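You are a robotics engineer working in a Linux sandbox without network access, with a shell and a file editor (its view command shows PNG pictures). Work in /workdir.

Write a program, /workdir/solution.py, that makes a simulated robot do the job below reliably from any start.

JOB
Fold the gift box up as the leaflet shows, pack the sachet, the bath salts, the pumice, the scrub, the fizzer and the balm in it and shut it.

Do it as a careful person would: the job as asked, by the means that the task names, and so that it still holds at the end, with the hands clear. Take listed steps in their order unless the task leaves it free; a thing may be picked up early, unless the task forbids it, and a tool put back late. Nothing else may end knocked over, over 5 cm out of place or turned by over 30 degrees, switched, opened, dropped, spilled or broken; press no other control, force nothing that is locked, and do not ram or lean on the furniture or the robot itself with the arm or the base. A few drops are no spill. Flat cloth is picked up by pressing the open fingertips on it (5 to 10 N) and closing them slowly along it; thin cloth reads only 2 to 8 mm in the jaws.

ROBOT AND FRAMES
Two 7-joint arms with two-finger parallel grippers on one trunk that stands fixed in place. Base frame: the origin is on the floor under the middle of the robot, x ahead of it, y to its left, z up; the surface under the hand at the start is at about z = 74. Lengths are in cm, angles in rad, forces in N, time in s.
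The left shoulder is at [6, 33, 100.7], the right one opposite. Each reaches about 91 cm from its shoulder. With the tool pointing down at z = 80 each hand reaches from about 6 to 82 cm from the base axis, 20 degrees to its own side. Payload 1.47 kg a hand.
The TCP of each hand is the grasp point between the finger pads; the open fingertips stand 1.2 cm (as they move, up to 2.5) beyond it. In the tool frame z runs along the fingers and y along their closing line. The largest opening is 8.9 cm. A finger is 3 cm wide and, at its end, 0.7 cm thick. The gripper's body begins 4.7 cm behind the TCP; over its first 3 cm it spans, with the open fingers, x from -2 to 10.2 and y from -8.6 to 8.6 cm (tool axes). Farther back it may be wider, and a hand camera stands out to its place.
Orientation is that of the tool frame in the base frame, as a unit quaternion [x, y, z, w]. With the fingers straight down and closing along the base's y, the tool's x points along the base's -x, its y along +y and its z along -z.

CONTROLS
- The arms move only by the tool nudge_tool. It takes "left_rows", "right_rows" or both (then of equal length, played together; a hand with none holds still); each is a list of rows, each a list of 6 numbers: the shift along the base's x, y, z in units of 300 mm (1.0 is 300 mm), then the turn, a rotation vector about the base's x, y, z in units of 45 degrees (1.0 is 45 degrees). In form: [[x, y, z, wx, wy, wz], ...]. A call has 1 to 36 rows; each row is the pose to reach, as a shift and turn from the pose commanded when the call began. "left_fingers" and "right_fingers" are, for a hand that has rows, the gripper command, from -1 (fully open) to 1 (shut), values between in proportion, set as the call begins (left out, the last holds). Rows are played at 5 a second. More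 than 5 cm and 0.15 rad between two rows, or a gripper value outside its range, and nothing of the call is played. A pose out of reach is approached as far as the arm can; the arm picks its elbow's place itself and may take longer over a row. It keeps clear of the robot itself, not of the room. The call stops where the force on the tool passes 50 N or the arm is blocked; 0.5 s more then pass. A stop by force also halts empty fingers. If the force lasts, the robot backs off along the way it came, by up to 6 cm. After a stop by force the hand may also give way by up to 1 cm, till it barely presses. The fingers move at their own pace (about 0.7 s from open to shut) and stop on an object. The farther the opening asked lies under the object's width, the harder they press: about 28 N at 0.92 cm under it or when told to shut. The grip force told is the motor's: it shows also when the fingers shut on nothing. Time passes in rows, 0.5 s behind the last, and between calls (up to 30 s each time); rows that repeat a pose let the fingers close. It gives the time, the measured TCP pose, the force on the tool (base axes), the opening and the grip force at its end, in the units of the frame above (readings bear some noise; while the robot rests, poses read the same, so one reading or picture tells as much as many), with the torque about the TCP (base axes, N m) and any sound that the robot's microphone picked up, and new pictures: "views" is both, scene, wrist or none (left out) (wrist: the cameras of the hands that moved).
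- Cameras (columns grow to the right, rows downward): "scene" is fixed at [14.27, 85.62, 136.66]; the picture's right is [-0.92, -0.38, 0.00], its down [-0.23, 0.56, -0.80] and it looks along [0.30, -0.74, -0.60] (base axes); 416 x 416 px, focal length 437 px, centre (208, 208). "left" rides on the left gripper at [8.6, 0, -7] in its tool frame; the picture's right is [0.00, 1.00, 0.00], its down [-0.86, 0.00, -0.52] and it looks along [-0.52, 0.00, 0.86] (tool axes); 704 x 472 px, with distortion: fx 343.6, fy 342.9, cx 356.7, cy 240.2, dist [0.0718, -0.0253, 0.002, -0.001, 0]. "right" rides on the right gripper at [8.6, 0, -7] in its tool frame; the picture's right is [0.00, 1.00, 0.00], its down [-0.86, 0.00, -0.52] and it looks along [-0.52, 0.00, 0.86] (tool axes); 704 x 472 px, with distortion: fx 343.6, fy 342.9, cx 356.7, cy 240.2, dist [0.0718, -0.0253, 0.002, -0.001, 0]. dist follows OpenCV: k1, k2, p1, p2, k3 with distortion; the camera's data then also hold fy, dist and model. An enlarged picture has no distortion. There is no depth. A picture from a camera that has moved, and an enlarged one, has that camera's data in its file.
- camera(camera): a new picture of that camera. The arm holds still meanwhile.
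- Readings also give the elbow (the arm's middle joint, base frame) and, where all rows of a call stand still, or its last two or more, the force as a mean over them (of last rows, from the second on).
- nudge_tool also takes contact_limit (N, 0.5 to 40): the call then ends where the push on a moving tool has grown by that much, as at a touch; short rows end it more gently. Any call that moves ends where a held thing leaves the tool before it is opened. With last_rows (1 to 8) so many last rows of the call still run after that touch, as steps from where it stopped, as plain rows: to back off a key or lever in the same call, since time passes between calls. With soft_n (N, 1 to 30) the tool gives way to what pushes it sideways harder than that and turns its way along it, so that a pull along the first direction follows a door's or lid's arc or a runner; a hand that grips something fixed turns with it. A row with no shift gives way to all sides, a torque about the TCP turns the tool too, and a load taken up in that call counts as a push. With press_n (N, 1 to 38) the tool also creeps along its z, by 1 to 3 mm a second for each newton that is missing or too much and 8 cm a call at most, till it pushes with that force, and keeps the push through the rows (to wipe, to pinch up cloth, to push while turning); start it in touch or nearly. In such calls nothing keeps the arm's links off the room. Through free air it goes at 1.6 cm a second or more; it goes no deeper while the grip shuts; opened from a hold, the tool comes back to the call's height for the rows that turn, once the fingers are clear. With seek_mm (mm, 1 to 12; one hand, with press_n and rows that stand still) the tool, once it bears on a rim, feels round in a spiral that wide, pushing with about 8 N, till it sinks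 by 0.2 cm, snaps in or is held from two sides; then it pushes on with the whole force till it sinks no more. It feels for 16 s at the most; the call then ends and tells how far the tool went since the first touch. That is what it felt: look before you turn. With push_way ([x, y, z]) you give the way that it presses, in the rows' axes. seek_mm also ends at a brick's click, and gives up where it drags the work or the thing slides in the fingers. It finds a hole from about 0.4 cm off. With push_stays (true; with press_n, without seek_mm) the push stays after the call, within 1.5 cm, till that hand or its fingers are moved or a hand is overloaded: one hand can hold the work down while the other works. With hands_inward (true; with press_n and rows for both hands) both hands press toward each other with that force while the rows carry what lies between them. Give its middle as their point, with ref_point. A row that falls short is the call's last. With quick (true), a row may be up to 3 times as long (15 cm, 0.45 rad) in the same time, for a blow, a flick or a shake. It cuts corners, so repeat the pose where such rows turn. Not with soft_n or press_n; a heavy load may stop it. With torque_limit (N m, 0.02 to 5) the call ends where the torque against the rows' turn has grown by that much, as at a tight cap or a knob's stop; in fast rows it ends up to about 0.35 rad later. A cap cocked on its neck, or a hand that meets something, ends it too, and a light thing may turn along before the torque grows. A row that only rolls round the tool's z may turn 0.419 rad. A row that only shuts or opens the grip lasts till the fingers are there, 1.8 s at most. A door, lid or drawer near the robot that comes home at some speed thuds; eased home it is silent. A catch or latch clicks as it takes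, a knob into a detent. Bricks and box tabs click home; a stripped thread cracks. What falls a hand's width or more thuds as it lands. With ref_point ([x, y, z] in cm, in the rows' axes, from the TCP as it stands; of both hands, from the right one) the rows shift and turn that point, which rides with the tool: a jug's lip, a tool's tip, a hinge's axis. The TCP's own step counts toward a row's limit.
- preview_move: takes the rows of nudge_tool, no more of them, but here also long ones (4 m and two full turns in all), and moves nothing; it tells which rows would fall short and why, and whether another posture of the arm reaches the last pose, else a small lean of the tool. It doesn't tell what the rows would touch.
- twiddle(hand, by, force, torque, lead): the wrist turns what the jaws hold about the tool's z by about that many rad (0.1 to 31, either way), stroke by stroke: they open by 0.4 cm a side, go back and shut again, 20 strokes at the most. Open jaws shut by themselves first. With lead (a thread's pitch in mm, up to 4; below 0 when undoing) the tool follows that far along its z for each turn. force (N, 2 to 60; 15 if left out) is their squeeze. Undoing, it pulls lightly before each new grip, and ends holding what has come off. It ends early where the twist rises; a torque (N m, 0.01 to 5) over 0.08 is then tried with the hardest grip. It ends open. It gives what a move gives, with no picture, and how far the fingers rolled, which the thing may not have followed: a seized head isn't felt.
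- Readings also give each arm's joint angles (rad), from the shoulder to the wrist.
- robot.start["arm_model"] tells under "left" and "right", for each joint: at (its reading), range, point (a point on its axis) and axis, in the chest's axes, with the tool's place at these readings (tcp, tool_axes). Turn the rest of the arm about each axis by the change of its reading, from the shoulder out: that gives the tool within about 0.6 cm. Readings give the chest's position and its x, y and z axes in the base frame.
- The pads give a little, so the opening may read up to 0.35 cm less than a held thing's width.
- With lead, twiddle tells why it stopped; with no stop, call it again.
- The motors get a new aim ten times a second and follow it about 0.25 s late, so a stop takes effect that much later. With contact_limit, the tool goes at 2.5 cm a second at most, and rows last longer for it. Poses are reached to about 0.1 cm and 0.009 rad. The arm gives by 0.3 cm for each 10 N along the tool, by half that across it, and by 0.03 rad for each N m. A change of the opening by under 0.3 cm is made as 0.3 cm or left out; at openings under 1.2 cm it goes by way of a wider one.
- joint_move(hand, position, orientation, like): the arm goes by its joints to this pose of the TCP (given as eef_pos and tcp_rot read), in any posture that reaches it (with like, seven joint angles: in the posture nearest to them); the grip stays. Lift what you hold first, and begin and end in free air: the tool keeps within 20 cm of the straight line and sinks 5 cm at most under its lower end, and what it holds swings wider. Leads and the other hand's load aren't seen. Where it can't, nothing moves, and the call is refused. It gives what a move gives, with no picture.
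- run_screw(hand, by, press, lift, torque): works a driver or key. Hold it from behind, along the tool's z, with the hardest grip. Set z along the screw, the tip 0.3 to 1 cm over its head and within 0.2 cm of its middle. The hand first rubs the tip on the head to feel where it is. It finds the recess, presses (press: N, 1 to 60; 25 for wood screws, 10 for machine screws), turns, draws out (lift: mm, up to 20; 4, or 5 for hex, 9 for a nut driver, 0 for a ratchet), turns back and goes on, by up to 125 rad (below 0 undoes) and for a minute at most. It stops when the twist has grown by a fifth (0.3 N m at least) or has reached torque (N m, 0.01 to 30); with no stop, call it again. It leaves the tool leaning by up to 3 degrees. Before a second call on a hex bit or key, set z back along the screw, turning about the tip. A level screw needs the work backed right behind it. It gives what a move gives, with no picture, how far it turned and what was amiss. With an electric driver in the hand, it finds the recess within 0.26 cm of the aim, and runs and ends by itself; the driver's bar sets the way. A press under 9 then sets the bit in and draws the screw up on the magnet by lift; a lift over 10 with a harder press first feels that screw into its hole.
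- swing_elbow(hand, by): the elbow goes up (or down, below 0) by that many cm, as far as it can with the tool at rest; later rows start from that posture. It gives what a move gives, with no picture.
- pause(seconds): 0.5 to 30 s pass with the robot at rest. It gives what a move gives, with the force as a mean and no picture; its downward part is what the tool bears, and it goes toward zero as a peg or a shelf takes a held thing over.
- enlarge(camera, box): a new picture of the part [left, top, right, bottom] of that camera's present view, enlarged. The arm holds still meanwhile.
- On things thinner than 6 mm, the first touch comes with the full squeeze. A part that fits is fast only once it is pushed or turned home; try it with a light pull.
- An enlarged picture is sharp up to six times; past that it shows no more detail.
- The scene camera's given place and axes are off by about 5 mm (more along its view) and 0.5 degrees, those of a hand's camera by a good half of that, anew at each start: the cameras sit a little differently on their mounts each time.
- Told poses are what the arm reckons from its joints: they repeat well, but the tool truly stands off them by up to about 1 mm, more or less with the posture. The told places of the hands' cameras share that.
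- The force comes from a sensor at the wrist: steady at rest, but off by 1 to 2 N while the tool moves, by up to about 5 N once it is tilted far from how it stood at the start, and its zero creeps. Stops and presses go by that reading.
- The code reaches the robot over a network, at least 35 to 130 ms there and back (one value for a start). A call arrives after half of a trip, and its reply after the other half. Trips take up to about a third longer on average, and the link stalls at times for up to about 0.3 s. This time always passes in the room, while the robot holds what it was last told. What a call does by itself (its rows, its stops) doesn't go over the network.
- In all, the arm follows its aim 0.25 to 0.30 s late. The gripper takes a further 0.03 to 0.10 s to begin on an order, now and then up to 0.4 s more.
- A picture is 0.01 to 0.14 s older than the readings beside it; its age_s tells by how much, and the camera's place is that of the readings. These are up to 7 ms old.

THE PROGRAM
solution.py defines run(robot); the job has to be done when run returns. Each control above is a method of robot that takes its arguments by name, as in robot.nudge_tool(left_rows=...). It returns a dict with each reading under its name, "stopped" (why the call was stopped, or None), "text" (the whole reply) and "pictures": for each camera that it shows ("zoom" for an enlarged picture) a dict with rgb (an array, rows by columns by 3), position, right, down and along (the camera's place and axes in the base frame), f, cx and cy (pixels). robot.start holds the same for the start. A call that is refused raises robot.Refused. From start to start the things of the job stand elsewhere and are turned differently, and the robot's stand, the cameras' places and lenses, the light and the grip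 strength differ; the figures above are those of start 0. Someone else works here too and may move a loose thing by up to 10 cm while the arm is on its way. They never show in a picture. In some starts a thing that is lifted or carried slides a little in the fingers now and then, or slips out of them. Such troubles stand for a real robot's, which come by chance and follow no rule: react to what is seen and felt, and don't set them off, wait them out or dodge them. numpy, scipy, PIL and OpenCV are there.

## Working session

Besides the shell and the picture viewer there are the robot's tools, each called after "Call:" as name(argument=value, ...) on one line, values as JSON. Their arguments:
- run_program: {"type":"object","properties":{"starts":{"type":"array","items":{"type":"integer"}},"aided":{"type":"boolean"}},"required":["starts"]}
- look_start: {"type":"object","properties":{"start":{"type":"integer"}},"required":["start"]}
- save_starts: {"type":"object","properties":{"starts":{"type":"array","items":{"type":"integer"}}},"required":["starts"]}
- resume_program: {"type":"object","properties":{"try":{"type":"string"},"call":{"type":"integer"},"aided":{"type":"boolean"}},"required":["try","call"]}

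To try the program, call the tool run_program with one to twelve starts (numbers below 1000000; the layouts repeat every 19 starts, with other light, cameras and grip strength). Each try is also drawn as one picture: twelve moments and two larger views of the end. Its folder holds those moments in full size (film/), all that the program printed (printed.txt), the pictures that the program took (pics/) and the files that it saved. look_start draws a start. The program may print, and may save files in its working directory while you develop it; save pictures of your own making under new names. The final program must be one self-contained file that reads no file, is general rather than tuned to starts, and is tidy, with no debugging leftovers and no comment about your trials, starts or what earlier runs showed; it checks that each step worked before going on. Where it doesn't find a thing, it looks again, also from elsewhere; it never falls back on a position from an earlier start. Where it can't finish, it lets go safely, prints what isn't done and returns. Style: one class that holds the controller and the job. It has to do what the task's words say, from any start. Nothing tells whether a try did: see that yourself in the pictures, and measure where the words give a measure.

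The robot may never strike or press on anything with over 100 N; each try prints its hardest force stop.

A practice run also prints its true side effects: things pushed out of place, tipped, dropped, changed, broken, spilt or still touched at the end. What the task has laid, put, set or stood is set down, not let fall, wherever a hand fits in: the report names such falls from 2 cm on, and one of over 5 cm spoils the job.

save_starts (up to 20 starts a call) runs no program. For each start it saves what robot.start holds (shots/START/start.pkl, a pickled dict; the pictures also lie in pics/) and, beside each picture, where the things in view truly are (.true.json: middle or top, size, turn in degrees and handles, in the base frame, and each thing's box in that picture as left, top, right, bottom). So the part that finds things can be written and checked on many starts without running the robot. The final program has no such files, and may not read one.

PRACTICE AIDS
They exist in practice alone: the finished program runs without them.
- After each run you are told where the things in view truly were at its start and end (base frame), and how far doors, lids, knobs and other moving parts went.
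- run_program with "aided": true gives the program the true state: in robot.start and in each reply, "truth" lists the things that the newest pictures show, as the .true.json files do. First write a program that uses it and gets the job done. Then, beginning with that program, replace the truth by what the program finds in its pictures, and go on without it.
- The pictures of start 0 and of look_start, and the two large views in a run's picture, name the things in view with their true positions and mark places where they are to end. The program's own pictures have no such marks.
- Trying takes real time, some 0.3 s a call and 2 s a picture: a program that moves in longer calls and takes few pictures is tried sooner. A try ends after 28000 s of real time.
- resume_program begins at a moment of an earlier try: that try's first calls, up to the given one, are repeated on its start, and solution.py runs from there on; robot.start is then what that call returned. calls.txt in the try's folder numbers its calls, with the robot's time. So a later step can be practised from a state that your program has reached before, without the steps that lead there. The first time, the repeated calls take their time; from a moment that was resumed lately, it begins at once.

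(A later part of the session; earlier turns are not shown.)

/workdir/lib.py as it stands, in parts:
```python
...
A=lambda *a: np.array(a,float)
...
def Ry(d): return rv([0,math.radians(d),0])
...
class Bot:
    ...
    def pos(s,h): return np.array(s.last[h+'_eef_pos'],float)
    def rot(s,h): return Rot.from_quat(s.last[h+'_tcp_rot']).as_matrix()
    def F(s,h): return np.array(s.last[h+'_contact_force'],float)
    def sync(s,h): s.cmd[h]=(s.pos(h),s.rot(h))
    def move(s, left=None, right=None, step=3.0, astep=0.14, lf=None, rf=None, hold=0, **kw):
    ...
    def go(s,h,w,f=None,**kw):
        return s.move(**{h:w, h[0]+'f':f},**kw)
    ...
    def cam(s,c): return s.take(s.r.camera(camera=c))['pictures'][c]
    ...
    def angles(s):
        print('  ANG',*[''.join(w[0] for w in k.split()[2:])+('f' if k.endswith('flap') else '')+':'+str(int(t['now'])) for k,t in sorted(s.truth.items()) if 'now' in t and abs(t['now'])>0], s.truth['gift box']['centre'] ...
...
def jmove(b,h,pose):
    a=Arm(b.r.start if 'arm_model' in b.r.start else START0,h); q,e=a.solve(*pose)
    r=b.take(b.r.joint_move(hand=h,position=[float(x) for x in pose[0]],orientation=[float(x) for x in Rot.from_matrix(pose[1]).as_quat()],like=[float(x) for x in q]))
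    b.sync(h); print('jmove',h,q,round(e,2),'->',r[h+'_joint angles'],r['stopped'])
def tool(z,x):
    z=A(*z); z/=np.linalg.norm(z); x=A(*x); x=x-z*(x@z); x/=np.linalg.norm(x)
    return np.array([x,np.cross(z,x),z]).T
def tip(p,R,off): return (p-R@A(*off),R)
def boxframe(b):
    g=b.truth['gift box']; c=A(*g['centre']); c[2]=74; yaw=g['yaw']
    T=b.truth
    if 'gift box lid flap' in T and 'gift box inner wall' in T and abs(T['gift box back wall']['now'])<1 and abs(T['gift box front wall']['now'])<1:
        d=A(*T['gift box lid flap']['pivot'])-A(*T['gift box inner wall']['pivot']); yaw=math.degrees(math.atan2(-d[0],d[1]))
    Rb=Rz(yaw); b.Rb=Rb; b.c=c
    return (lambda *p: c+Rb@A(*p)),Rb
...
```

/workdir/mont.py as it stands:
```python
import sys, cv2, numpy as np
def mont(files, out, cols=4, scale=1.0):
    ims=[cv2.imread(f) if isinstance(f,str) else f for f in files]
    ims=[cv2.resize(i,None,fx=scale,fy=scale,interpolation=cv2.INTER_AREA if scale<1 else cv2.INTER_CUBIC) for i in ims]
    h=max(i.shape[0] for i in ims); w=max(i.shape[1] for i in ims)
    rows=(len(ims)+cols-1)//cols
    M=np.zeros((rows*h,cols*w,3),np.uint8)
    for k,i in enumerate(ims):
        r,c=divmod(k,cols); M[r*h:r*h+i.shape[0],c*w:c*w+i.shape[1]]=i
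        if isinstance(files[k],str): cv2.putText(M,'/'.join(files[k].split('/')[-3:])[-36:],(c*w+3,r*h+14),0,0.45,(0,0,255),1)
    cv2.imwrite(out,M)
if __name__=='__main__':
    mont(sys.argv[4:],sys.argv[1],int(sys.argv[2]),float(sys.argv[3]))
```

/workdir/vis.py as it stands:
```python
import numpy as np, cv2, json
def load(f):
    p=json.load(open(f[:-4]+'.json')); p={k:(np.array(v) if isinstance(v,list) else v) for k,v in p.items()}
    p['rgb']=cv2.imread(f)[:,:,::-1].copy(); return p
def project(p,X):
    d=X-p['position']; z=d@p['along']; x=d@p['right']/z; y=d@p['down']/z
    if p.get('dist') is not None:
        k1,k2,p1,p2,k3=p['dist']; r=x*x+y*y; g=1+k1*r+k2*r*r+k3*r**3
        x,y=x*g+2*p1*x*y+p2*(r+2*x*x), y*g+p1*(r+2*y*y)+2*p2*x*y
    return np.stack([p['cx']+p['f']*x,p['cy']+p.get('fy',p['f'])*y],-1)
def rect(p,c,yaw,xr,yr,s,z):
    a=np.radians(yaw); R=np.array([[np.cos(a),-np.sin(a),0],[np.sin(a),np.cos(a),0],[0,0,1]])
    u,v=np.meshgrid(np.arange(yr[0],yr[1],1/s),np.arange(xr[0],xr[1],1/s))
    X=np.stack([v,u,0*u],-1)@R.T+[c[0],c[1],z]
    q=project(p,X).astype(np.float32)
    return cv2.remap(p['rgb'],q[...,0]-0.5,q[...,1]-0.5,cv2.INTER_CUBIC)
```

Call:
run_program(starts=[18], aided=true)

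```text
start 18: the program ran to its end; ended at 39 s after 29 calls; force stops 0; side effects: gift box is still touched; picture: runs/012_start18/film.png
truly, at the start (base frame, cm): gift box middle [42.1, 22.1, 74.1], turned 5.0 degrees; sachet middle [61.7, -12.1, 75.6], turned -85.0 degrees; gift box inside top [42.1, 22.3, 74.3], turned 5.0 degrees; bath salts middle [44.2, -20.8, 75.7], turned -94.0 degrees; pumice middle [52.9, -12.0, 75.5], turned -89.0 degrees; scrub middle [44.1, -12.2, 75.6], turned -97.0 degrees; fizzer middle [61.8, -20.8, 75.6], turned -89.0 degrees; balm middle [53.0, -20.8, 75.4], turned -79.0 degrees; gift box front wall middle [43.1, 11.6, 74.1], turned to -0.0 degrees (shut 90.0, open 0.0); gift box wall top middle [43.3, 8.9, 74.1], turned to -0.0 degrees (shut 90.0, open 0.0); gift box left side middle [30.1, 21.0, 74.1], turned to 0.0 degrees (shut 90.0, open 0.0); gift box right side middle [54.1, 23.2, 74.1], turned to 0.0 degrees (shut 90.0, open 0.0); gift box inner wall middle [43.6, 6.2, 74.1], turned to 0.0 degrees (shut 90.0, open 0.0); gift box back wall middle [41.1, 32.7, 74.1], turned to -0.0 degrees (shut 90.0, open 0.0); gift box left front ear middle [31.1, 10.3, 74.1], turned to -0.0 degrees (shut 90.0, open 0.0); gift box right front ear middle [55.1, 12.5, 74.1], turned to -0.0 degrees (shut 90.0, open 0.0)
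truly, at the end (base frame, cm): gift box middle [42.7, 22.6, 74.1], turned 5.0 degrees; sachet middle [61.7, -12.1, 75.6], turned -85.0 degrees; gift box inside top [42.7, 22.8, 74.3], turned 5.0 degrees; bath salts middle [44.2, -20.8, 75.7], turned -94.0 degrees; scrub middle [44.1, -12.2, 75.6], turned -97.0 degrees; fizzer middle [61.8, -20.8, 75.6], turned -89.0 degrees; gift box front wall middle [43.6, 12.1, 74.2], turned to 0.0 degrees (shut 90.0, open 0.0); gift box left side middle [30.7, 21.6, 74.1], turned to 0.0 degrees (shut 90.0, open 0.0); gift box wall top middle [43.8, 9.4, 74.2], turned to -0.0 degrees (shut 90.0, open 0.0); gift box right side middle [54.7, 23.7, 74.2], turned to 0.0 degrees (shut 90.0, open 0.0); gift box inner wall middle [44.1, 6.7, 74.2], turned to -0.0 degrees (shut 90.0, open 0.0); gift box back wall middle [41.8, 33.2, 74.1], turned to 0.0 degrees (shut 90.0, open 0.0); gift box right front ear middle [55.6, 13.0, 74.2], turned to 0.0 degrees (shut 90.0, open 0.0); gift box left front ear middle [31.6, 10.9, 74.2], turned to 0.0 degrees (shut 90.0, open 0.0); gift box left back ear middle [29.8, 32.1, 74.2], turned to 0.0 degrees (shut 90.0, open 0.0); gift box right back ear middle [53.8, 34.2, 74.2], turned to 0.0 degrees (shut 90.0, open 0.0)
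truly, parts that move: gift box front wall turns from 90 (shut) to 0 (open) degrees: -0 at the start, -0 to -0 on the way, 0 at the end; gift box wall top turns from 90 (shut) to 0 (open) degrees: -0 at the start, -0 to -0 on the way, -0 at the end; gift box left side turns from 90 (shut) to 0 (open) degrees: 0 at the start, 0 to 10.3 on the way, 0 at the end; gift box right side turns from 90 (shut) to 0 (open) degrees: 0 at the start, 0 to 0 on the way, 0 at the end; gift box inner wall turns from 90 (shut) to 0 (open) degrees: 0 at the start, 0 to 0 on the way, -0 at the end; gift box back wall turns from 90 (shut) to 0 (open) degrees: -0 at the start, -0 to -0 on the way, 0 at the end; gift box left front ear turns from 90 (shut) to 0 (open) degrees: -0 at the start, -0 to -0 on the way, 0 at the end; gift box right front ear turns from 90 (shut) to 0 (open) degrees: -0 at the start, -0 to -0 on the way, 0 at the end
jmove left [ 0.56 -0.84  0.    2.89  0.    1.09  2.22] 0.0 -> [0.518, -0.845, 0.04, 2.896, 0.037, 1.093, 2.187] None
jmove right [ 0.87  0.53  0.    1.85  1.17  0.52 -1.77] 0.0 -> [0.846, 0.534, 0.033, 1.852, 1.147, 0.504, -1.752] None
 | l [-16.6    0.02  14.07] e0.03 F[ 0.1 -0.2 -0.1] o0.0 | r [ 0.92 -1.11  1.66] e0.10 F[1.7 0.2 0.2] o0.0
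hold | l [-16.65  -0.    14.09] e0.08 F[-0.  -0.  -0.1] o0.0 | r [ 1.2  -0.84  1.25] e0.00 F[-4.2 -6.8 22.3] o0.0
  ANG [42.3, 22.4, 74.1] 5.0 0
phi -4 0.7 0.4
low [-15.01  -0.09  -0.09] [-0.2  0.1  2.4]
edge [-14.24   0.05  -0.1 ] [-7.4 -0.4  2.7]
4 [-14.14   0.11   0.23] [-6.5 -0.2 -1. ]
8 [-14.1    0.13   0.52] [-5.9  1.4 -1.3]
12 [-14.     0.16   0.77] [-7.1  0.2 -1.8]
16 [-13.33  -0.05   1.29] [-0.6  0.1 -0.2]
20 [-13.21  -0.07   1.61] [ 0.1  0.1 -0.1]
  ANG [42.7, 22.6, 74.1] 5.0 0
25 [-13.01  -0.07   1.84] [ 0.  -0.1 -0.2]
30 [-12.92  -0.04   2.15] [-0.2  0.1 -0.1]
35 [-12.76  -0.09   2.39] [-0.2  0.2 -0. ]
40 [-12.55  -0.03   2.71] [-0.1 -0.1  0.1]
  ANG [42.7, 22.6, 74.1] 5.0 0
45 [-12.37  -0.11   2.95] [ 0.1 -0.1  0. ]
50 [-12.09  -0.01   3.16] [-0.   0.1 -0.3]
60 [-11.54  -0.07   3.48] [-0.1  0.1 -0.1]
  ANG [42.7, 22.6, 74.1] 5.0 0
  ANG [42.7, 22.6, 74.1] 5.0 0
```

```bash
cd /workdir; cat > e4.py <<'E'
def run(robot):
    b=Bot(robot); B,Rb=boxframe(b)
    def campose(p,Rc): return (p-Rc@A(8.6,0,-7),Rc)
    Rc=Rb@Ry(-31.1)@tool((0,0,-1),(1,0,0))
    t=np.mean([b.truth[k]['centre'] for k in ('balm','pumice','scrub','sachet','fizzer','bath salts') if k in b.truth],0)
    jmove(b,'right',campose(A(t[0]+3,t[1]-3,74+38),Ry(-31.1)@tool((0,0,-1),(1,0,0))))
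    jmove(b,'left',campose(B(2,8,48),Rc))
    b.cam('left'); b.cam('right'); b.cam('scene')
    json.dump(b.truth,open('truth.json','w'))
E
cat lib.py e4.py > solution.py
```

```text
(no output)
```

Call:
run_program(starts=[0,1,5,8,14,16], aided=true)

```text
start 0: the program ran to its end; ended at 8 s after 5 calls; force stops 0; side effects: none; picture: runs/013_start0/film.png
truly, at the start (base frame, cm): gift box middle [38.0, 16.4, 74.1], turned 2.0 degrees; sachet middle [53.0, -29.7, 75.6], turned -125.0 degrees; gift box inside top [38.0, 16.6, 74.3], turned 2.0 degrees; bath salts middle [33.9, -25.4, 75.7], turned -134.0 degrees; pumice middle [46.2, -24.1, 75.5], turned -129.0 degrees; scrub middle [39.3, -18.7, 75.6], turned -137.0 degrees; fizzer middle [47.5, -36.5, 75.6], turned -129.0 degrees; balm middle [40.7, -31.0, 75.4], turned -119.0 degrees; gift box leaflet middle [65.7, 12.9, 87.3], turned -95.0 degrees; gift box right front ear middle [50.4, 6.1, 74.1], turned to -0.0 degrees (shut 90.0, open 0.0); gift box inner wall middle [38.6, 0.4, 74.1], turned to 0.0 degrees (shut 90.0, open 0.0); gift box wall top middle [38.5, 3.1, 74.1], turned to -0.0 degrees (shut 90.0, open 0.0); gift box front wall middle [38.4, 5.8, 74.1], turned to -0.0 degrees (shut 90.0, open 0.0); gift box right side middle [50.1, 16.8, 74.1], turned to 0.0 degrees (shut 90.0, open 0.0); pink toiletry tray middle [43.5, -27.5, 74.6], turned -129.0 degrees; gift box left front ear middle [26.4, 5.2, 74.1], turned to -0.0 degrees (shut 90.0, open 0.0)
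truly, at the end (base frame, cm): gift box middle [38.0, 16.4, 74.1], turned 2.0 degrees; sachet middle [53.0, -29.7, 75.6], turned -125.0 degrees; gift box inside top [38.0, 16.6, 74.3], turned 2.0 degrees; bath salts middle [33.9, -25.4, 75.7], turned -134.0 degrees; pumice middle [46.2, -24.1, 75.5], turned -129.0 degrees; scrub middle [39.3, -18.7, 75.6], turned -137.0 degrees; fizzer middle [47.5, -36.5, 75.6], turned -129.0 degrees; balm middle [40.7, -31.0, 75.4], turned -119.0 degrees; pink toiletry tray middle [43.5, -27.5, 74.6], turned -129.0 degrees; gift box back wall middle [37.6, 27.0, 74.1], turned to -0.0 degrees (shut 90.0, open 0.0); gift box left back ear middle [25.6, 26.5, 74.1], turned to 0.0 degrees (shut 90.0, open 0.0); gift box lid middle [37.3, 37.0, 74.1], turned to 0.0 degrees (shut 90.0, open 0.0); gift box left side middle [26.0, 16.0, 74.1], turned to 0.0 degrees (shut 90.0, open 0.0); gift box right back ear middle [49.7, 27.3, 74.1], turned to 0.0 degrees (shut 90.0, open 0.0); gift box left lid wing middle [26.2, 36.9, 74.1], turned to 0.0 degrees (shut 90.0, open 0.0); gift box right side middle [50.1, 16.8, 74.1], turned to 0.0 degrees (shut 90.0, open 0.0)
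truly, parts that move: gift box right front ear turns from 90 (shut) to 0 (open) degrees: -0 at the start, -0 to -0 on the way, -0 at the end; gift box inner wall turns from 90 (shut) to 0 (open) degrees: 0 at the start, 0 to 0 on the way, 0 at the end; gift box wall top turns from 90 (shut) to 0 (open) degrees: -0 at the start, -0 to -0 on the way, -0 at the end; gift box front wall turns from 90 (shut) to 0 (open) degrees: -0 at the start, -0 to -0 on the way, -0 at the end; gift box right side turns from 90 (shut) to 0 (open) degrees: 0 at the start, 0 to 0 on the way, 0 at the end; gift box left front ear turns from 90 (shut) to 0 (open) degrees: -0 at the start, -0 to -0 on the way, -0 at the end; gift box back wall turns from 90 (shut) to 0 (open) degrees: -0 at the start, -0 to -0 on the way, -0 at the end; gift box left back ear turns from 90 (shut) to 0 (open) degrees: 0 at the start, 0 to 0 on the way, 0 at the end
jmove right [ 0.08 -0.79  0.    2.76 -0.07  0.63  0.13] 0.0 -> [0.08, -0.782, 0.003, 2.756, -0.065, 0.632, 0.122] None
jmove left [ 0.43 -0.98  0.    2.55 -0.26  1.1   0.53] 0.0 -> [0.45, -0.981, -0.007, 2.545, -0.276, 1.103, 0.548] None

start 1: the program ran to its end; ended at 10 s after 5 calls; force stops 0; side effects: none; picture: runs/013_start1/film.png
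truly, at the start (base frame, cm): gift box middle [67.9, 23.4, 74.1], turned 38.0 degrees; sachet middle [58.6, -13.4, 75.6], turned 65.0 degrees; gift box inside top [67.8, 23.6, 74.3], turned 38.0 degrees; bath salts middle [78.1, -14.5, 75.7], turned 56.0 degrees; pumice middle [66.2, -17.9, 75.5], turned 61.0 degrees; scrub middle [74.0, -22.0, 75.6], turned 53.0 degrees; fizzer middle [62.8, -5.8, 75.6], turned 61.0 degrees; balm middle [70.5, -10.2, 75.4], turned 71.0 degrees; gift box left back ear middle [51.9, 24.2, 74.1], turned to 0.0 degrees (shut 90.0, open 0.0); gift box left side middle [58.4, 16.0, 74.1], turned to 0.0 degrees (shut 90.0, open 0.0); gift box left lid wing middle [46.2, 33.0, 74.1], turned to 0.0 degrees (shut 90.0, open 0.0); pink toiletry tray middle [68.3, -14.0, 74.6], turned 61.0 degrees; gift box left front ear middle [65.1, 7.5, 74.1], turned to -0.0 degrees (shut 90.0, open 0.0); gift box back wall middle [61.3, 31.7, 74.1], turned to -0.0 degrees (shut 90.0, open 0.0); gift box lid middle [55.1, 39.6, 74.1], turned to -0.0 degrees (shut 90.0, open 0.0); gift box front wall middle [74.4, 15.1, 74.1], turned to -0.0 degrees (shut 90.0, open 0.0)
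truly, at the end (base frame, cm): gift box middle [67.9, 23.4, 74.1], turned 38.0 degrees; sachet middle [58.6, -13.4, 75.6], turned 65.0 degrees; gift box inside top [67.8, 23.6, 74.3], turned 38.0 degrees; bath salts middle [78.1, -14.5, 75.7], turned 56.0 degrees; pumice middle [66.2, -17.9, 75.5], turned 61.0 degrees; scrub middle [74.0, -22.0, 75.6], turned 53.0 degrees; fizzer middle [62.8, -5.8, 75.6], turned 61.0 degrees; balm middle [70.5, -10.2, 75.4], turned 71.0 degrees; pink toiletry tray middle [68.3, -14.0, 74.6], turned 61.0 degrees; gift box left front ear middle [65.1, 7.5, 74.1], turned to -0.0 degrees (shut 90.0, open 0.0); gift box back wall middle [61.3, 31.7, 74.1], turned to -0.0 degrees (shut 90.0, open 0.0); gift box left back ear middle [51.9, 24.2, 74.1], turned to 0.0 degrees (shut 90.0, open 0.0); gift box lid middle [55.1, 39.6, 74.1], turned to -0.0 degrees (shut 90.0, open 0.0); gift box left side middle [58.4, 16.0, 74.1], turned to 0.0 degrees (shut 90.0, open 0.0); gift box right back ear middle [70.8, 39.1, 74.1], turned to 0.0 degrees (shut 90.0, open 0.0); gift box inner wall middle [77.8, 10.9, 74.1], turned to -0.0 degrees (shut 90.0, open 0.0)
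truly, parts that move: gift box left back ear turns from 90 (shut) to 0 (open) degrees: 0 at the start, 0 to 0 on the way, 0 at the end; gift box left side turns from 90 (shut) to 0 (open) degrees: 0 at the start, 0 to 0 on the way, 0 at the end; gift box left lid wing turns from 90 (shut) to 0 (open) degrees: 0 at the start, 0 to 0 on the way, 0 at the end; gift box left front ear turns from 90 (shut) to 0 (open) degrees: -0 at the start, -0 to -0 on the way, -0 at the end; gift box back wall turns from 90 (shut) to 0 (open) degrees: -0 at the start, -0 to -0 on the way, -0 at the end; gift box lid turns from 90 (shut) to 0 (open) degrees: -0 at the start, -0 to -0 on the way, -0 at the end; gift box front wall turns from 90 (shut) to 0 (open) degrees: -0 at the start, -0 to -0 on the way, -0 at the end; gift box inner wall turns from 90 (shut) to 0 (open) degrees: -0 at the start, -0 to -0 on the way, -0 at the end
jmove right [ 0.28  0.2  -0.    1.86 -0.27  0.58  0.47] 0.0 -> [0.326, 0.201, -0.044, 1.855, -0.255, 0.578, 0.461] None
jmove left [ 0.23 -0.01  0.    1.79 -0.48  1.06  1.06] 0.0 -> [0.335, -0.01, -0.106, 1.784, -0.48, 1.061, 1.068] None

start 5: the program ran to its end; ended at 10 s after 5 calls; force stops 0; side effects: none; picture: runs/013_start5/film.png
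truly, at the start (base frame, cm): gift box middle [44.0, 20.7, 74.1], turned 35.0 degrees; sachet middle [57.7, -27.7, 75.6], turned -167.0 degrees; gift box inside top [43.9, 20.8, 74.3], turned 35.0 degrees; bath salts middle [46.6, -11.7, 75.7], turned -176.0 degrees; pumice middle [56.6, -19.0, 75.5], turned -171.0 degrees; scrub middle [55.1, -10.3, 75.6], turned -179.0 degrees; fizzer middle [49.2, -29.1, 75.6], turned -171.0 degrees; balm middle [47.9, -20.4, 75.4], turned -161.0 degrees; gift box left front ear middle [40.3, 5.0, 74.1], turned to -0.0 degrees (shut 90.0, open 0.0); gift box left side middle [34.2, 13.8, 74.1], turned to 0.0 degrees (shut 90.0, open 0.0); pink toiletry tray middle [52.2, -19.7, 74.6], turned -171.0 degrees; gift box front wall middle [50.1, 12.0, 74.1], turned to -0.0 degrees (shut 90.0, open 0.0); gift box wall top middle [51.7, 9.8, 74.1], turned to -0.0 degrees (shut 90.0, open 0.0); gift box inner wall middle [53.2, 7.6, 74.1], turned to -0.0 degrees (shut 90.0, open 0.0); gift box left back ear middle [28.1, 22.4, 74.1], turned to 0.0 degrees (shut 90.0, open 0.0); gift box back wall middle [38.0, 29.4, 74.1], turned to -0.0 degrees (shut 90.0, open 0.0)
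truly, at the end (base frame, cm): gift box middle [44.0, 20.7, 74.1], turned 35.0 degrees; sachet middle [57.7, -27.7, 75.6], turned -167.0 degrees; gift box inside top [43.9, 20.8, 74.3], turned 35.0 degrees; bath salts middle [46.6, -11.7, 75.7], turned -176.0 degrees; pumice middle [56.6, -19.0, 75.5], turned -171.0 degrees; scrub middle [55.1, -10.3, 75.6], turned -179.0 degrees; fizzer middle [49.2, -29.1, 75.6], turned -171.0 degrees; balm middle [47.9, -20.4, 75.4], turned -161.0 degrees; pink toiletry tray middle [52.2, -19.7, 74.6], turned -171.0 degrees; gift box back wall middle [38.0, 29.4, 74.1], turned to -0.0 degrees (shut 90.0, open 0.0); gift box left back ear middle [28.1, 22.4, 74.1], turned to 0.0 degrees (shut 90.0, open 0.0); gift box lid middle [32.2, 37.6, 74.1], turned to -0.0 degrees (shut 90.0, open 0.0); gift box left side middle [34.2, 13.8, 74.1], turned to 0.0 degrees (shut 90.0, open 0.0); gift box right back ear middle [47.9, 36.2, 74.1], turned to 0.0 degrees (shut 90.0, open 0.0); gift box left front ear middle [40.3, 5.0, 74.1], turned to -0.0 degrees (shut 90.0, open 0.0); gift box left lid wing middle [23.0, 31.5, 74.1], turned to 0.0 degrees (shut 90.0, open 0.0)
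truly, parts that move: gift box left front ear turns from 90 (shut) to 0 (open) degrees: -0 at the start, -0 to -0 on the way, -0 at the end; gift box left side turns from 90 (shut) to 0 (open) degrees: 0 at the start, 0 to 0 on the way, 0 at the end; gift box front wall turns from 90 (shut) to 0 (open) degrees: -0 at the start, -0 to -0 on the way, -0 at the end; gift box wall top turns from 90 (shut) to 0 (open) degrees: -0 at the start, -0 to -0 on the way, -0 at the end; gift box inner wall turns from 90 (shut) to 0 (open) degrees: -0 at the start, -0 to -0 on the way, -0 at the end; gift box left back ear turns from 90 (shut) to 0 (open) degrees: 0 at the start, 0 to 0 on the way, 0 at the end; gift box back wall turns from 90 (shut) to 0 (open) degrees: -0 at the start, -0 to -0 on the way, -0 at the end; gift box lid turns from 90 (shut) to 0 (open) degrees: -0 at the start, -0 to -0 on the way, -0 at the end
jmove right [ 0.25 -0.37  0.    2.48 -0.26  0.52  0.45] 0.0 -> [0.291, -0.37, -0.035, 2.473, -0.284, 0.529, 0.461] None
jmove left [ 0.54 -0.76  0.    2.39 -0.51  1.31  1.23] 0.0 -> [0.501, -0.756, 0.026, 2.386, -0.49, 1.3, 1.218] None

start 8: the program ran to its end; ended at 8 s after 5 calls; force stops 0; side effects: none; picture: runs/013_start8/film.png
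truly, at the start (base frame, cm): gift box middle [66.1, 29.2, 74.1], turned -4.0 degrees; sachet middle [68.0, -24.9, 75.6], turned 172.0 degrees; gift box inside top [66.2, 29.4, 74.3], turned -4.0 degrees; bath salts middle [63.3, -5.9, 75.7], turned 163.0 degrees; pumice middle [70.0, -16.3, 75.5], turned 168.0 degrees; scrub middle [71.7, -7.7, 75.6], turned 160.0 degrees; fizzer middle [59.5, -23.1, 75.6], turned 168.0 degrees; balm middle [61.4, -14.5, 75.4], turned 178.0 degrees; gift box left front ear middle [53.3, 19.4, 74.1], turned to -0.0 degrees (shut 90.0, open 0.0); pink toiletry tray middle [65.7, -15.4, 74.6], turned 168.0 degrees; gift box left side middle [54.1, 30.1, 74.1], turned to 0.0 degrees (shut 90.0, open 0.0); gift box inner wall middle [65.0, 13.2, 74.1], turned to -0.0 degrees (shut 90.0, open 0.0); gift box wall top middle [65.2, 15.9, 74.1], turned to -0.0 degrees (shut 90.0, open 0.0); gift box front wall middle [65.4, 18.6, 74.1], turned to -0.0 degrees (shut 90.0, open 0.0)
truly, at the end (base frame, cm): gift box middle [66.1, 29.2, 74.1], turned -4.0 degrees; sachet middle [68.0, -24.9, 75.6], turned 172.0 degrees; gift box inside top [66.2, 29.4, 74.3], turned -4.0 degrees; bath salts middle [63.3, -5.9, 75.7], turned 163.0 degrees; pumice middle [70.0, -16.3, 75.5], turned 168.0 degrees; scrub middle [71.7, -7.7, 75.6], turned 160.0 degrees; fizzer middle [59.5, -23.1, 75.6], turned 168.0 degrees; balm middle [61.4, -14.5, 75.4], turned 178.0 degrees; pink toiletry tray middle [65.7, -15.4, 74.6], turned 168.0 degrees; gift box back wall middle [66.9, 39.7, 74.1], turned to -0.0 degrees (shut 90.0, open 0.0); gift box left back ear middle [54.9, 40.6, 74.1], turned to 0.0 degrees (shut 90.0, open 0.0); gift box lid middle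 [67.6, 49.8, 74.1], turned to 0.0 degrees (shut 90.0, open 0.0); gift box left side middle [54.1, 30.1, 74.1], turned to 0.0 degrees (shut 90.0, open 0.0); gift box right back ear middle [78.9, 38.8, 74.1], turned to 0.0 degrees (shut 90.0, open 0.0); gift box left lid wing middle [56.7, 50.9, 74.1], turned to 0.0 degrees (shut 90.0, open 0.0); gift box right side middle [78.2, 28.3, 74.1], turned to 0.0 degrees (shut 90.0, open 0.0)
truly, parts that move: gift box left front ear turns from 90 (shut) to 0 (open) degrees: -0 at the start, -0 to -0 on the way, -0 at the end; gift box left side turns from 90 (shut) to 0 (open) degrees: 0 at the start, 0 to 0 on the way, 0 at the end; gift box inner wall turns from 90 (shut) to 0 (open) degrees: -0 at the start, -0 to -0 on the way, -0 at the end; gift box wall top turns from 90 (shut) to 0 (open) degrees: -0 at the start, -0 to -0 on the way, -0 at the end; gift box front wall turns from 90 (shut) to 0 (open) degrees: -0 at the start, -0 to -0 on the way, -0 at the end; gift box back wall turns from 90 (shut) to 0 (open) degrees: -0 at the start, -0 to -0 on the way, -0 at the end; gift box left back ear turns from 90 (shut) to 0 (open) degrees: 0 at the start, 0 to 0 on the way, 0 at the end; gift box lid turns from 90 (shut) to 0 (open) degrees: 0 at the start, 0 to 0 on the way, 0 at the end
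jmove right [ 0.27  0.1  -0.    1.98 -0.27  0.55  0.47] 0.0 -> [0.279, 0.103, -0.01, 1.983, -0.264, 0.545, 0.459] None
jmove left [-0.1  -0.01  0.    1.84  0.12  0.78 -0.23] 0.0 -> [0.155, -0.014, -0.251, 1.841, 0.115, 0.782, -0.223] None

start 14: the program ran to its end; ended at 8 s after 5 calls; force stops 0; side effects: none; picture: runs/013_start14/film.png
truly, at the start (base frame, cm): gift box middle [33.8, 13.2, 74.1], turned -10.0 degrees; sachet middle [26.6, -21.1, 75.6], turned 16.0 degrees; gift box inside top [33.9, 13.3, 74.3], turned -10.0 degrees; bath salts middle [38.7, -36.5, 75.7], turned 7.0 degrees; pumice middle [28.3, -29.7, 75.5], turned 12.0 degrees; scrub middle [30.3, -38.3, 75.6], turned 4.0 degrees; fizzer middle [35.1, -19.2, 75.6], turned 12.0 degrees; balm middle [36.9, -27.9, 75.4], turned 22.0 degrees; pink toiletry tray middle [32.6, -28.8, 74.6], turned 12.0 degrees; gift box right front ear middle [43.8, 0.5, 74.1], turned to -0.0 degrees (shut 90.0, open 0.0); gift box right side middle [45.7, 11.0, 74.1], turned to 0.0 degrees (shut 90.0, open 0.0); gift box leaflet middle [67.4, 9.0, 87.3], turned -96.0 degrees; gift box front wall middle [32.0, 2.7, 74.1], turned to -0.0 degrees (shut 90.0, open 0.0); gift box wall top middle [31.5, 0.0, 74.1], turned to -0.0 degrees (shut 90.0, open 0.0); gift box inner wall middle [31.0, -2.6, 74.1], turned to 0.0 degrees (shut 90.0, open 0.0); gift box right back ear middle [47.5, 21.4, 74.1], turned to 0.0 degrees (shut 90.0, open 0.0)
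truly, at the end (base frame, cm): gift box middle [33.8, 13.2, 74.1], turned -10.0 degrees; sachet middle [26.6, -21.1, 75.6], turned 16.0 degrees; gift box inside top [33.9, 13.3, 74.3], turned -10.0 degrees; bath salts middle [38.7, -36.5, 75.7], turned 7.0 degrees; pumice middle [28.3, -29.7, 75.5], turned 12.0 degrees; scrub middle [30.3, -38.3, 75.6], turned 4.0 degrees; fizzer middle [35.1, -19.2, 75.6], turned 12.0 degrees; balm middle [36.9, -27.9, 75.4], turned 22.0 degrees; pink toiletry tray middle [32.6, -28.8, 74.6], turned 12.0 degrees; gift box back wall middle [35.7, 23.6, 74.1], turned to -0.0 degrees (shut 90.0, open 0.0); gift box left back ear middle [23.8, 25.6, 74.1], turned to 0.0 degrees (shut 90.0, open 0.0); gift box lid middle [37.4, 33.5, 74.1], turned to 0.0 degrees (shut 90.0, open 0.0); gift box left side middle [21.9, 15.3, 74.1], turned to 0.0 degrees (shut 90.0, open 0.0); gift box right back ear middle [47.5, 21.4, 74.1], turned to 0.0 degrees (shut 90.0, open 0.0); gift box inner wall middle [31.0, -2.6, 74.1], turned to 0.0 degrees (shut 90.0, open 0.0); gift box left lid wing middle [26.6, 35.7, 74.1], turned to 0.0 degrees (shut 90.0, open 0.0)
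truly, parts that move: gift box right front ear turns from 90 (shut) to 0 (open) degrees: -0 at the start, -0 to -0 on the way, -0 at the end; gift box right side turns from 90 (shut) to 0 (open) degrees: 0 at the start, 0 to 0 on the way, 0 at the end; gift box front wall turns from 90 (shut) to 0 (open) degrees: -0 at the start, -0 to -0 on the way, -0 at the end; gift box wall top turns from 90 (shut) to 0 (open) degrees: -0 at the start, -0 to -0 on the way, -0 at the end; gift box inner wall turns from 90 (shut) to 0 (open) degrees: 0 at the start, 0 to 0 on the way, 0 at the end; gift box right back ear turns from 90 (shut) to 0 (open) degrees: 0 at the start, 0 to 0 on the way, 0 at the end; gift box back wall turns from 90 (shut) to 0 (open) degrees: -0 at the start, -0 to -0 on the way, -0 at the end; gift box left back ear turns from 90 (shut) to 0 (open) degrees: 0 at the start, 0 to 0 on the way, 0 at the end
jmove right [ 0.08 -1.37  0.    2.96 -0.05  1.01  0.09] 0.0 -> [0.075, -1.37, 0.002, 2.96, -0.044, 1.016, 0.084] None
jmove left [ 0.52 -1.05  0.    2.58 -0.19  1.11  0.39] 0.0 -> [0.501, -1.058, 0.014, 2.583, -0.176, 1.101, 0.372] None

start 16: the program ran to its end; ended at 8 s after 5 calls; force stops 0; side effects: none; picture: runs/013_start16/film.png
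truly, at the start (base frame, cm): gift box middle [58.4, 28.8, 74.1], turned 4.0 degrees; sachet middle [58.5, -5.7, 75.6], turned 6.0 degrees; gift box inside top [58.4, 29.0, 74.3], turned 4.0 degrees; bath salts middle [67.6, -23.0, 75.7], turned -3.0 degrees; pumice middle [58.6, -14.5, 75.5], turned 2.0 degrees; scrub middle [59.0, -23.3, 75.6], turned -6.0 degrees; fizzer middle [67.2, -5.4, 75.6], turned 2.0 degrees; balm middle [67.4, -14.2, 75.4], turned 12.0 degrees; gift box left front ear middle [47.2, 17.2, 74.1], turned to -0.0 degrees (shut 90.0, open 0.0); gift box left side middle [46.4, 28.0, 74.1], turned to 0.0 degrees (shut 90.0, open 0.0); gift box left back ear middle [45.7, 38.5, 74.1], turned to 0.0 degrees (shut 90.0, open 0.0); gift box front wall middle [59.2, 18.3, 74.1], turned to -0.0 degrees (shut 90.0, open 0.0); gift box wall top middle [59.4, 15.6, 74.1], turned to -0.0 degrees (shut 90.0, open 0.0); gift box inner wall middle [59.6, 12.9, 74.1], turned to 0.0 degrees (shut 90.0, open 0.0); gift box back wall middle [57.7, 39.4, 74.1], turned to -0.0 degrees (shut 90.0, open 0.0); pink toiletry tray middle [63.0, -14.3, 74.6], turned 2.0 degrees
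truly, at the end (base frame, cm): gift box middle [58.4, 28.8, 74.1], turned 4.0 degrees; sachet middle [58.5, -5.7, 75.6], turned 6.0 degrees; gift box inside top [58.4, 29.0, 74.3], turned 4.0 degrees; bath salts middle [67.6, -23.0, 75.7], turned -3.0 degrees; pumice middle [58.6, -14.5, 75.5], turned 2.0 degrees; scrub middle [59.0, -23.3, 75.6], turned -6.0 degrees; fizzer middle [67.2, -5.4, 75.6], turned 2.0 degrees; balm middle [67.4, -14.2, 75.4], turned 12.0 degrees; pink toiletry tray middle [63.0, -14.3, 74.6], turned 2.0 degrees; gift box back wall middle [57.7, 39.4, 74.1], turned to -0.0 degrees (shut 90.0, open 0.0); gift box left back ear middle [45.7, 38.5, 74.1], turned to 0.0 degrees (shut 90.0, open 0.0); gift box lid middle [57.0, 49.4, 74.1], turned to 0.0 degrees (shut 90.0, open 0.0); gift box left side middle [46.4, 28.0, 74.1], turned to 0.0 degrees (shut 90.0, open 0.0); gift box right back ear middle [69.7, 40.2, 74.1], turned to 0.0 degrees (shut 90.0, open 0.0); gift box right side middle [70.5, 29.7, 74.1], turned to 0.0 degrees (shut 90.0, open 0.0); gift box left lid wing middle [45.9, 48.9, 74.1], turned to 0.0 degrees (shut 90.0, open 0.0)
truly, parts that move: gift box left front ear turns from 90 (shut) to 0 (open) degrees: -0 at the start, -0 to -0 on the way, -0 at the end; gift box left side turns from 90 (shut) to 0 (open) degrees: 0 at the start, 0 to 0 on the way, 0 at the end; gift box left back ear turns from 90 (shut) to 0 (open) degrees: 0 at the start, 0 to 0 on the way, 0 at the end; gift box front wall turns from 90 (shut) to 0 (open) degrees: -0 at the start, -0 to -0 on the way, -0 at the end; gift box wall top turns from 90 (shut) to 0 (open) degrees: -0 at the start, -0 to -0 on the way, -0 at the end; gift box inner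 wall turns from 90 (shut) to 0 (open) degrees: 0 at the start, 0 to 0 on the way, 0 at the end; gift box back wall turns from 90 (shut) to 0 (open) degrees: -0 at the start, -0 to -0 on the way, -0 at the end; gift box lid turns from 90 (shut) to 0 (open) degrees: 0 at the start, 0 to 0 on the way, 0 at the end
jmove right [ 0.3   0.03 -0.    2.07 -0.3   0.54  0.52] 0.0 -> [0.456, 0.035, -0.154, 2.063, -0.298, 0.543, 0.522] None
jmove left [-0.07 -0.32 -0.    2.15  0.    0.77 -0.  ] 0.0 -> [-0.035, -0.314, -0.033, 2.147, -0.012, 0.768, 0.007] None
```

```bash
cd /workdir; python3 - <<'E'
from vis import *
from mont import mont
import glob
ims=[]
for d in sorted(glob.glob('runs/013_*')):
    T=json.load(open(d+'/truth.json')); g=T['gift box']
    p=load(sorted(glob.glob(d+'/pics/*left.png'))[-1]); s=7
    I=rect(p,g['centre'],g['yaw'],(-40,36),(-40,42),s,74.0)[:,:,::-1].copy()
    for y in range(-40,42,10): cv2.line(I,((y+40)*s,0),((y+40)*s,1024),(255,255,255),1); cv2.putText(I,str(y),((y+40)*s+2,14),0,0.4,(0,0,255),1)
    for x in range(-40,36,10): cv2.line(I,(0,(x+40)*s),(1728,(x+40)*s),(255,255,255),1); cv2.putText(I,str(x),(2,(x+40)*s+14),0,0.4,(0,0,255),1)
    cv2.putText(I,d[9:],(200,40),0,0.8,(0,0,255),2)
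    ims.append(I)
mont(ims,'v/a.png',3,1)
E
```

```text
(no output)
```

View /workdir/v/a.png

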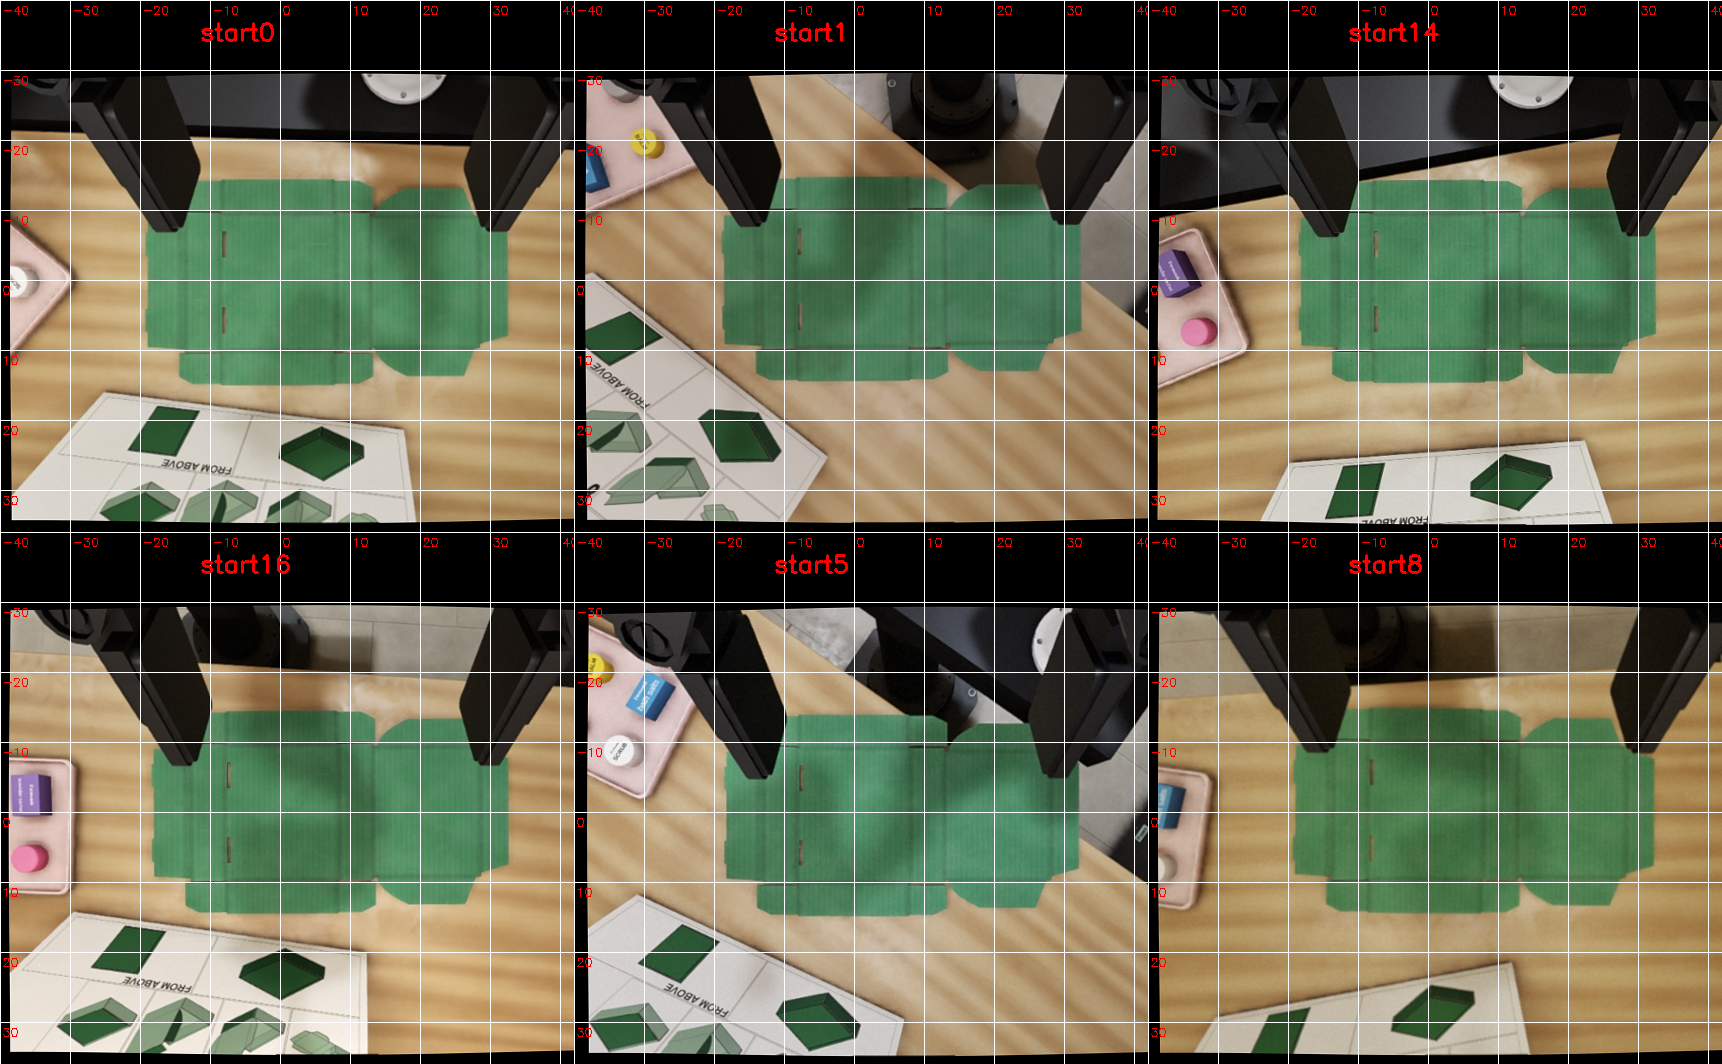

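```bash
cd /workdir; cat > e3.py <<'E'
def run(robot):
    b=Bot(robot); B,Rb=boxframe(b)
    Rh=Rb@tool((0,math.sin(.7),-math.cos(.7)),(0,1,1))
    b.move(lf=8.89,rf=0)
    Rl=Rb@tool((0,0,-1),(0,1,0))
    T=(0,0,2.5)
    P=(0,-4.44,1.2)
    jmove(b,'left',tip(B(-16,0,14),Rl,P))
    jmove(b,'right',tip(B(5,-1,8),Rh,T))
    b.move(right=tip(B(5,-1,1.6),Rh,T),hold=1)
    r=b.go('right',b.cmd['right'],hold=8,press_n=25,push_way=[0,0,-1],push_stays=True); b.sync('right')
    b.go('left',tip(B(-14.8,0,5),Rl,P),hold=1); b.cam('left'); b.cam('scene'); B,Rb=boxframe(b)
    def pp(): return Rb.T@(b.pos('left')+b.rot('left')@A(*P)-b.c)
    def rep(t): print(t,pp(),(Rb.T@A(*b.last.get('left_mean force',b.F('left')))).round(1),b.last['left_opening'])
    for phi,over,adv,pn in ((3,0.4,0.15,3),(3,0.6,0.1,6),(6,0.4,0.15,4)):
        print('phi',phi,over,adv)
        Rl=Rb@Ry(-phi)@tool((0,0,-1),(0,1,0))
        b.go('left',tip(B(-15,0,0.8),Rl,P),hold=1)
        b.go('left',tip(B(-15,0,0.1),Rl,P),step=0.2,hold=1)
        b.go('left',b.cmd['left'],hold=4,press_n=pn,push_way=[0,0,-1]); rep('low')
        x=-14.5+over
        b.go('left',tip(B(x,0,0.1),Rl,P),step=0.1,hold=2,press_n=pn,push_way=[0,0,-1]); rep('edge')
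        z0=pp()[2]
        b.cmd['left']=tip(B(x,0,z0-0.03*pn),Rl,P)
        for a in (4,8,12,16,20,25):
            r=4.8; c=math.cos(math.radians(a)); s=math.sin(math.radians(a))
            b.go('left',tip(B(x+r-r*c+adv,0,z0+r*s),Rl,P),hold=2); rep(a)
        b.cam('left'); b.angles()
        b.sync('left')
        b.go('left',tip(B(-15.5,0,2),Rl,P),hold=1); b.cam('left'); b.angles(); B,Rb=boxframe(b)
E
cat lib.py e3.py > solution.py
```

```text
(no output)
```

Call:
run_program(starts=[18], aided=true)

```text
start 18: the program ran to its end; ended at 63 s after 47 calls; force stops 0; side effects: gift box is still touched; picture: runs/014_start18/film.png
truly, at the start (base frame, cm): gift box middle [42.1, 22.1, 74.1], turned 5.0 degrees; sachet middle [61.7, -12.1, 75.6], turned -85.0 degrees; gift box inside top [42.1, 22.3, 74.3], turned 5.0 degrees; bath salts middle [44.2, -20.8, 75.7], turned -94.0 degrees; pumice middle [52.9, -12.0, 75.5], turned -89.0 degrees; scrub middle [44.1, -12.2, 75.6], turned -97.0 degrees; fizzer middle [61.8, -20.8, 75.6], turned -89.0 degrees; balm middle [53.0, -20.8, 75.4], turned -79.0 degrees; gift box front wall middle [43.1, 11.6, 74.1], turned to -0.0 degrees (shut 90.0, open 0.0); gift box wall top middle [43.3, 8.9, 74.1], turned to -0.0 degrees (shut 90.0, open 0.0); gift box left side middle [30.1, 21.0, 74.1], turned to 0.0 degrees (shut 90.0, open 0.0); gift box right side middle [54.1, 23.2, 74.1], turned to 0.0 degrees (shut 90.0, open 0.0); gift box inner wall middle [43.6, 6.2, 74.1], turned to 0.0 degrees (shut 90.0, open 0.0); gift box back wall middle [41.1, 32.7, 74.1], turned to -0.0 degrees (shut 90.0, open 0.0); gift box left front ear middle [31.1, 10.3, 74.1], turned to -0.0 degrees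 (shut 90.0, open 0.0); gift box right front ear middle [55.1, 12.5, 74.1], turned to -0.0 degrees (shut 90.0, open 0.0)
truly, at the end (base frame, cm): gift box middle [42.7, 22.7, 74.1], turned 4.0 degrees; sachet middle [61.7, -12.1, 75.6], turned -85.0 degrees; gift box inside top [42.7, 22.9, 74.3], turned 4.0 degrees; pumice middle [52.9, -12.0, 75.5], turned -89.0 degrees; scrub middle [44.1, -12.2, 75.6], turned -97.0 degrees; gift box left side middle [30.7, 21.8, 74.2], turned to 0.0 degrees (shut 90.0, open 0.0); gift box right side middle [54.8, 23.6, 74.2], turned to 0.0 degrees (shut 90.0, open 0.0); gift box front wall middle [43.5, 12.2, 74.2], turned to 0.0 degrees (shut 90.0, open 0.0); gift box right front ear middle [55.6, 12.9, 74.2], turned to 0.0 degrees (shut 90.0, open 0.0); gift box left front ear middle [31.5, 11.1, 74.2], turned to 0.0 degrees (shut 90.0, open 0.0); gift box left back ear middle [29.9, 32.3, 74.2], turned to 0.0 degrees (shut 90.0, open 0.0); gift box wall top middle [43.7, 9.4, 74.2], turned to -0.0 degrees (shut 90.0, open 0.0); gift box inner wall middle [43.9, 6.8, 74.2], turned to -0.0 degrees (shut 90.0, open 0.0); gift box back wall middle [42.0, 33.3, 74.1], turned to 0.0 degrees (shut 90.0, open 0.0); gift box right back ear middle [54.0, 34.1, 74.2], turned to 0.0 degrees (shut 90.0, open 0.0); gift box left lid wing middle [30.2, 42.8, 74.2], turned to 0.0 degrees (shut 90.0, open 0.0)
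truly, parts that move: gift box front wall turns from 90 (shut) to 0 (open) degrees: -0 at the start, -0 to -0 on the way, 0 at the end; gift box wall top turns from 90 (shut) to 0 (open) degrees: -0 at the start, -0 to -0 on the way, -0 at the end; gift box left side turns from 90 (shut) to 0 (open) degrees: 0 at the start, 0 to 12.9 on the way, 0 at the end; gift box right side turns from 90 (shut) to 0 (open) degrees: 0 at the start, 0 to 0 on the way, 0 at the end; gift box inner wall turns from 90 (shut) to 0 (open) degrees: 0 at the start, 0 to 0 on the way, -0 at the end; gift box back wall turns from 90 (shut) to 0 (open) degrees: -0 at the start, -0 to -0 on the way, 0 at the end; gift box left front ear turns from 90 (shut) to 0 (open) degrees: -0 at the start, -0 to -0 on the way, 0 at the end; gift box right front ear turns from 90 (shut) to 0 (open) degrees: -0 at the start, -0 to -0 on the way, 0 at the end
jmove left [ 0.45 -0.61  0.    2.81 -0.    0.94  2.11] 0.0 -> [0.438, -0.616, 0.009, 2.813, 0.009, 0.942, 2.096] None
jmove right [ 0.81  0.61  0.    1.72  1.08  0.58 -1.72] 0.0 -> [0.801, 0.613, 0.021, 1.723, 1.063, 0.565, -1.702] None
phi 3 0.4 0.15
low [-15.03  -0.09   0.01] [-0.1  1.   2.9] 8.88
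edge [-14.36  -0.11   0.03] [-4.5 -1.1  2.9] 8.88
4 [-14.28   0.02   0.28] [-4.5 -0.3 -0.6] 8.88
8 [-14.24   0.     0.6 ] [-4.4  0.9 -1.7] 8.88
12 [-13.94  -0.11   1.09] [-0.3  0.1  0.1] 8.88
16 [-13.77  -0.11   1.45] [0.  0.1 0.2] 8.88
20 [-13.74  -0.06   1.73] [0.2 0.1 0.1] 8.88
25 [-13.57  -0.08   2.2 ] [ 0.  -0.   0.2] 8.88
  ANG [42.5, 22.5, 74.1] 5.0 0
  ANG [42.5, 22.5, 74.1] 5.0 0
phi 3 0.6 0.1
low [-14.98  -0.01   0.  ] [-0.9  1.7  5.6] 8.93
edge [-14.33  -0.01   0.03] [-8.6 -2.2  5.7] 8.93
4 [-14.21   0.14   0.3 ] [-6.2  0.7 -0.6] 8.88
8 [-14.17   0.15   0.62] [-6.5  1.1 -0.9] 8.88
12 [-14.14   0.18   0.9 ] [-6.2  0.8 -1.7] 8.88
16 [-14.05   0.18   1.19] [-6.5  0.4 -2.5] 8.88
20 [-13.49   0.03   1.75] [0.2 0.  0.2] 8.88
25 [-13.31  -0.01   2.21] [ 0.1 -0.1  0.2] 8.88
  ANG [42.7, 22.7, 74.1] 5.0 0
  ANG [42.7, 22.7, 74.1] 5.0 0
phi 6 0.4 0.15
low [-15.01  -0.03   0.06] [-0.5  0.7  3.9] 8.88
edge [-14.41  -0.01   0.06] [-4.8  0.1  4.9] 8.88
4 [-14.34   0.07   0.35] [-5.7 -1.6 -0.7] 8.88
8 [-14.32   0.08   0.66] [-5.4 -0.5 -0.9] 8.88
12 [-14.25   0.1    0.95] [-4.9 -0.3 -1.7] 8.88
16 [-13.76  -0.02   1.51] [0.3 0.2 0.2] 8.88
20 [-13.68  -0.03   1.82] [0.2 0.1 0.2] 8.88
25 [-13.54  -0.02   2.18] [0.1 0.2 0.2] 8.88
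  ANG [42.7, 22.7, 74.1] 4.0 0
  ANG [42.7, 22.7, 74.1] 4.0 0
```

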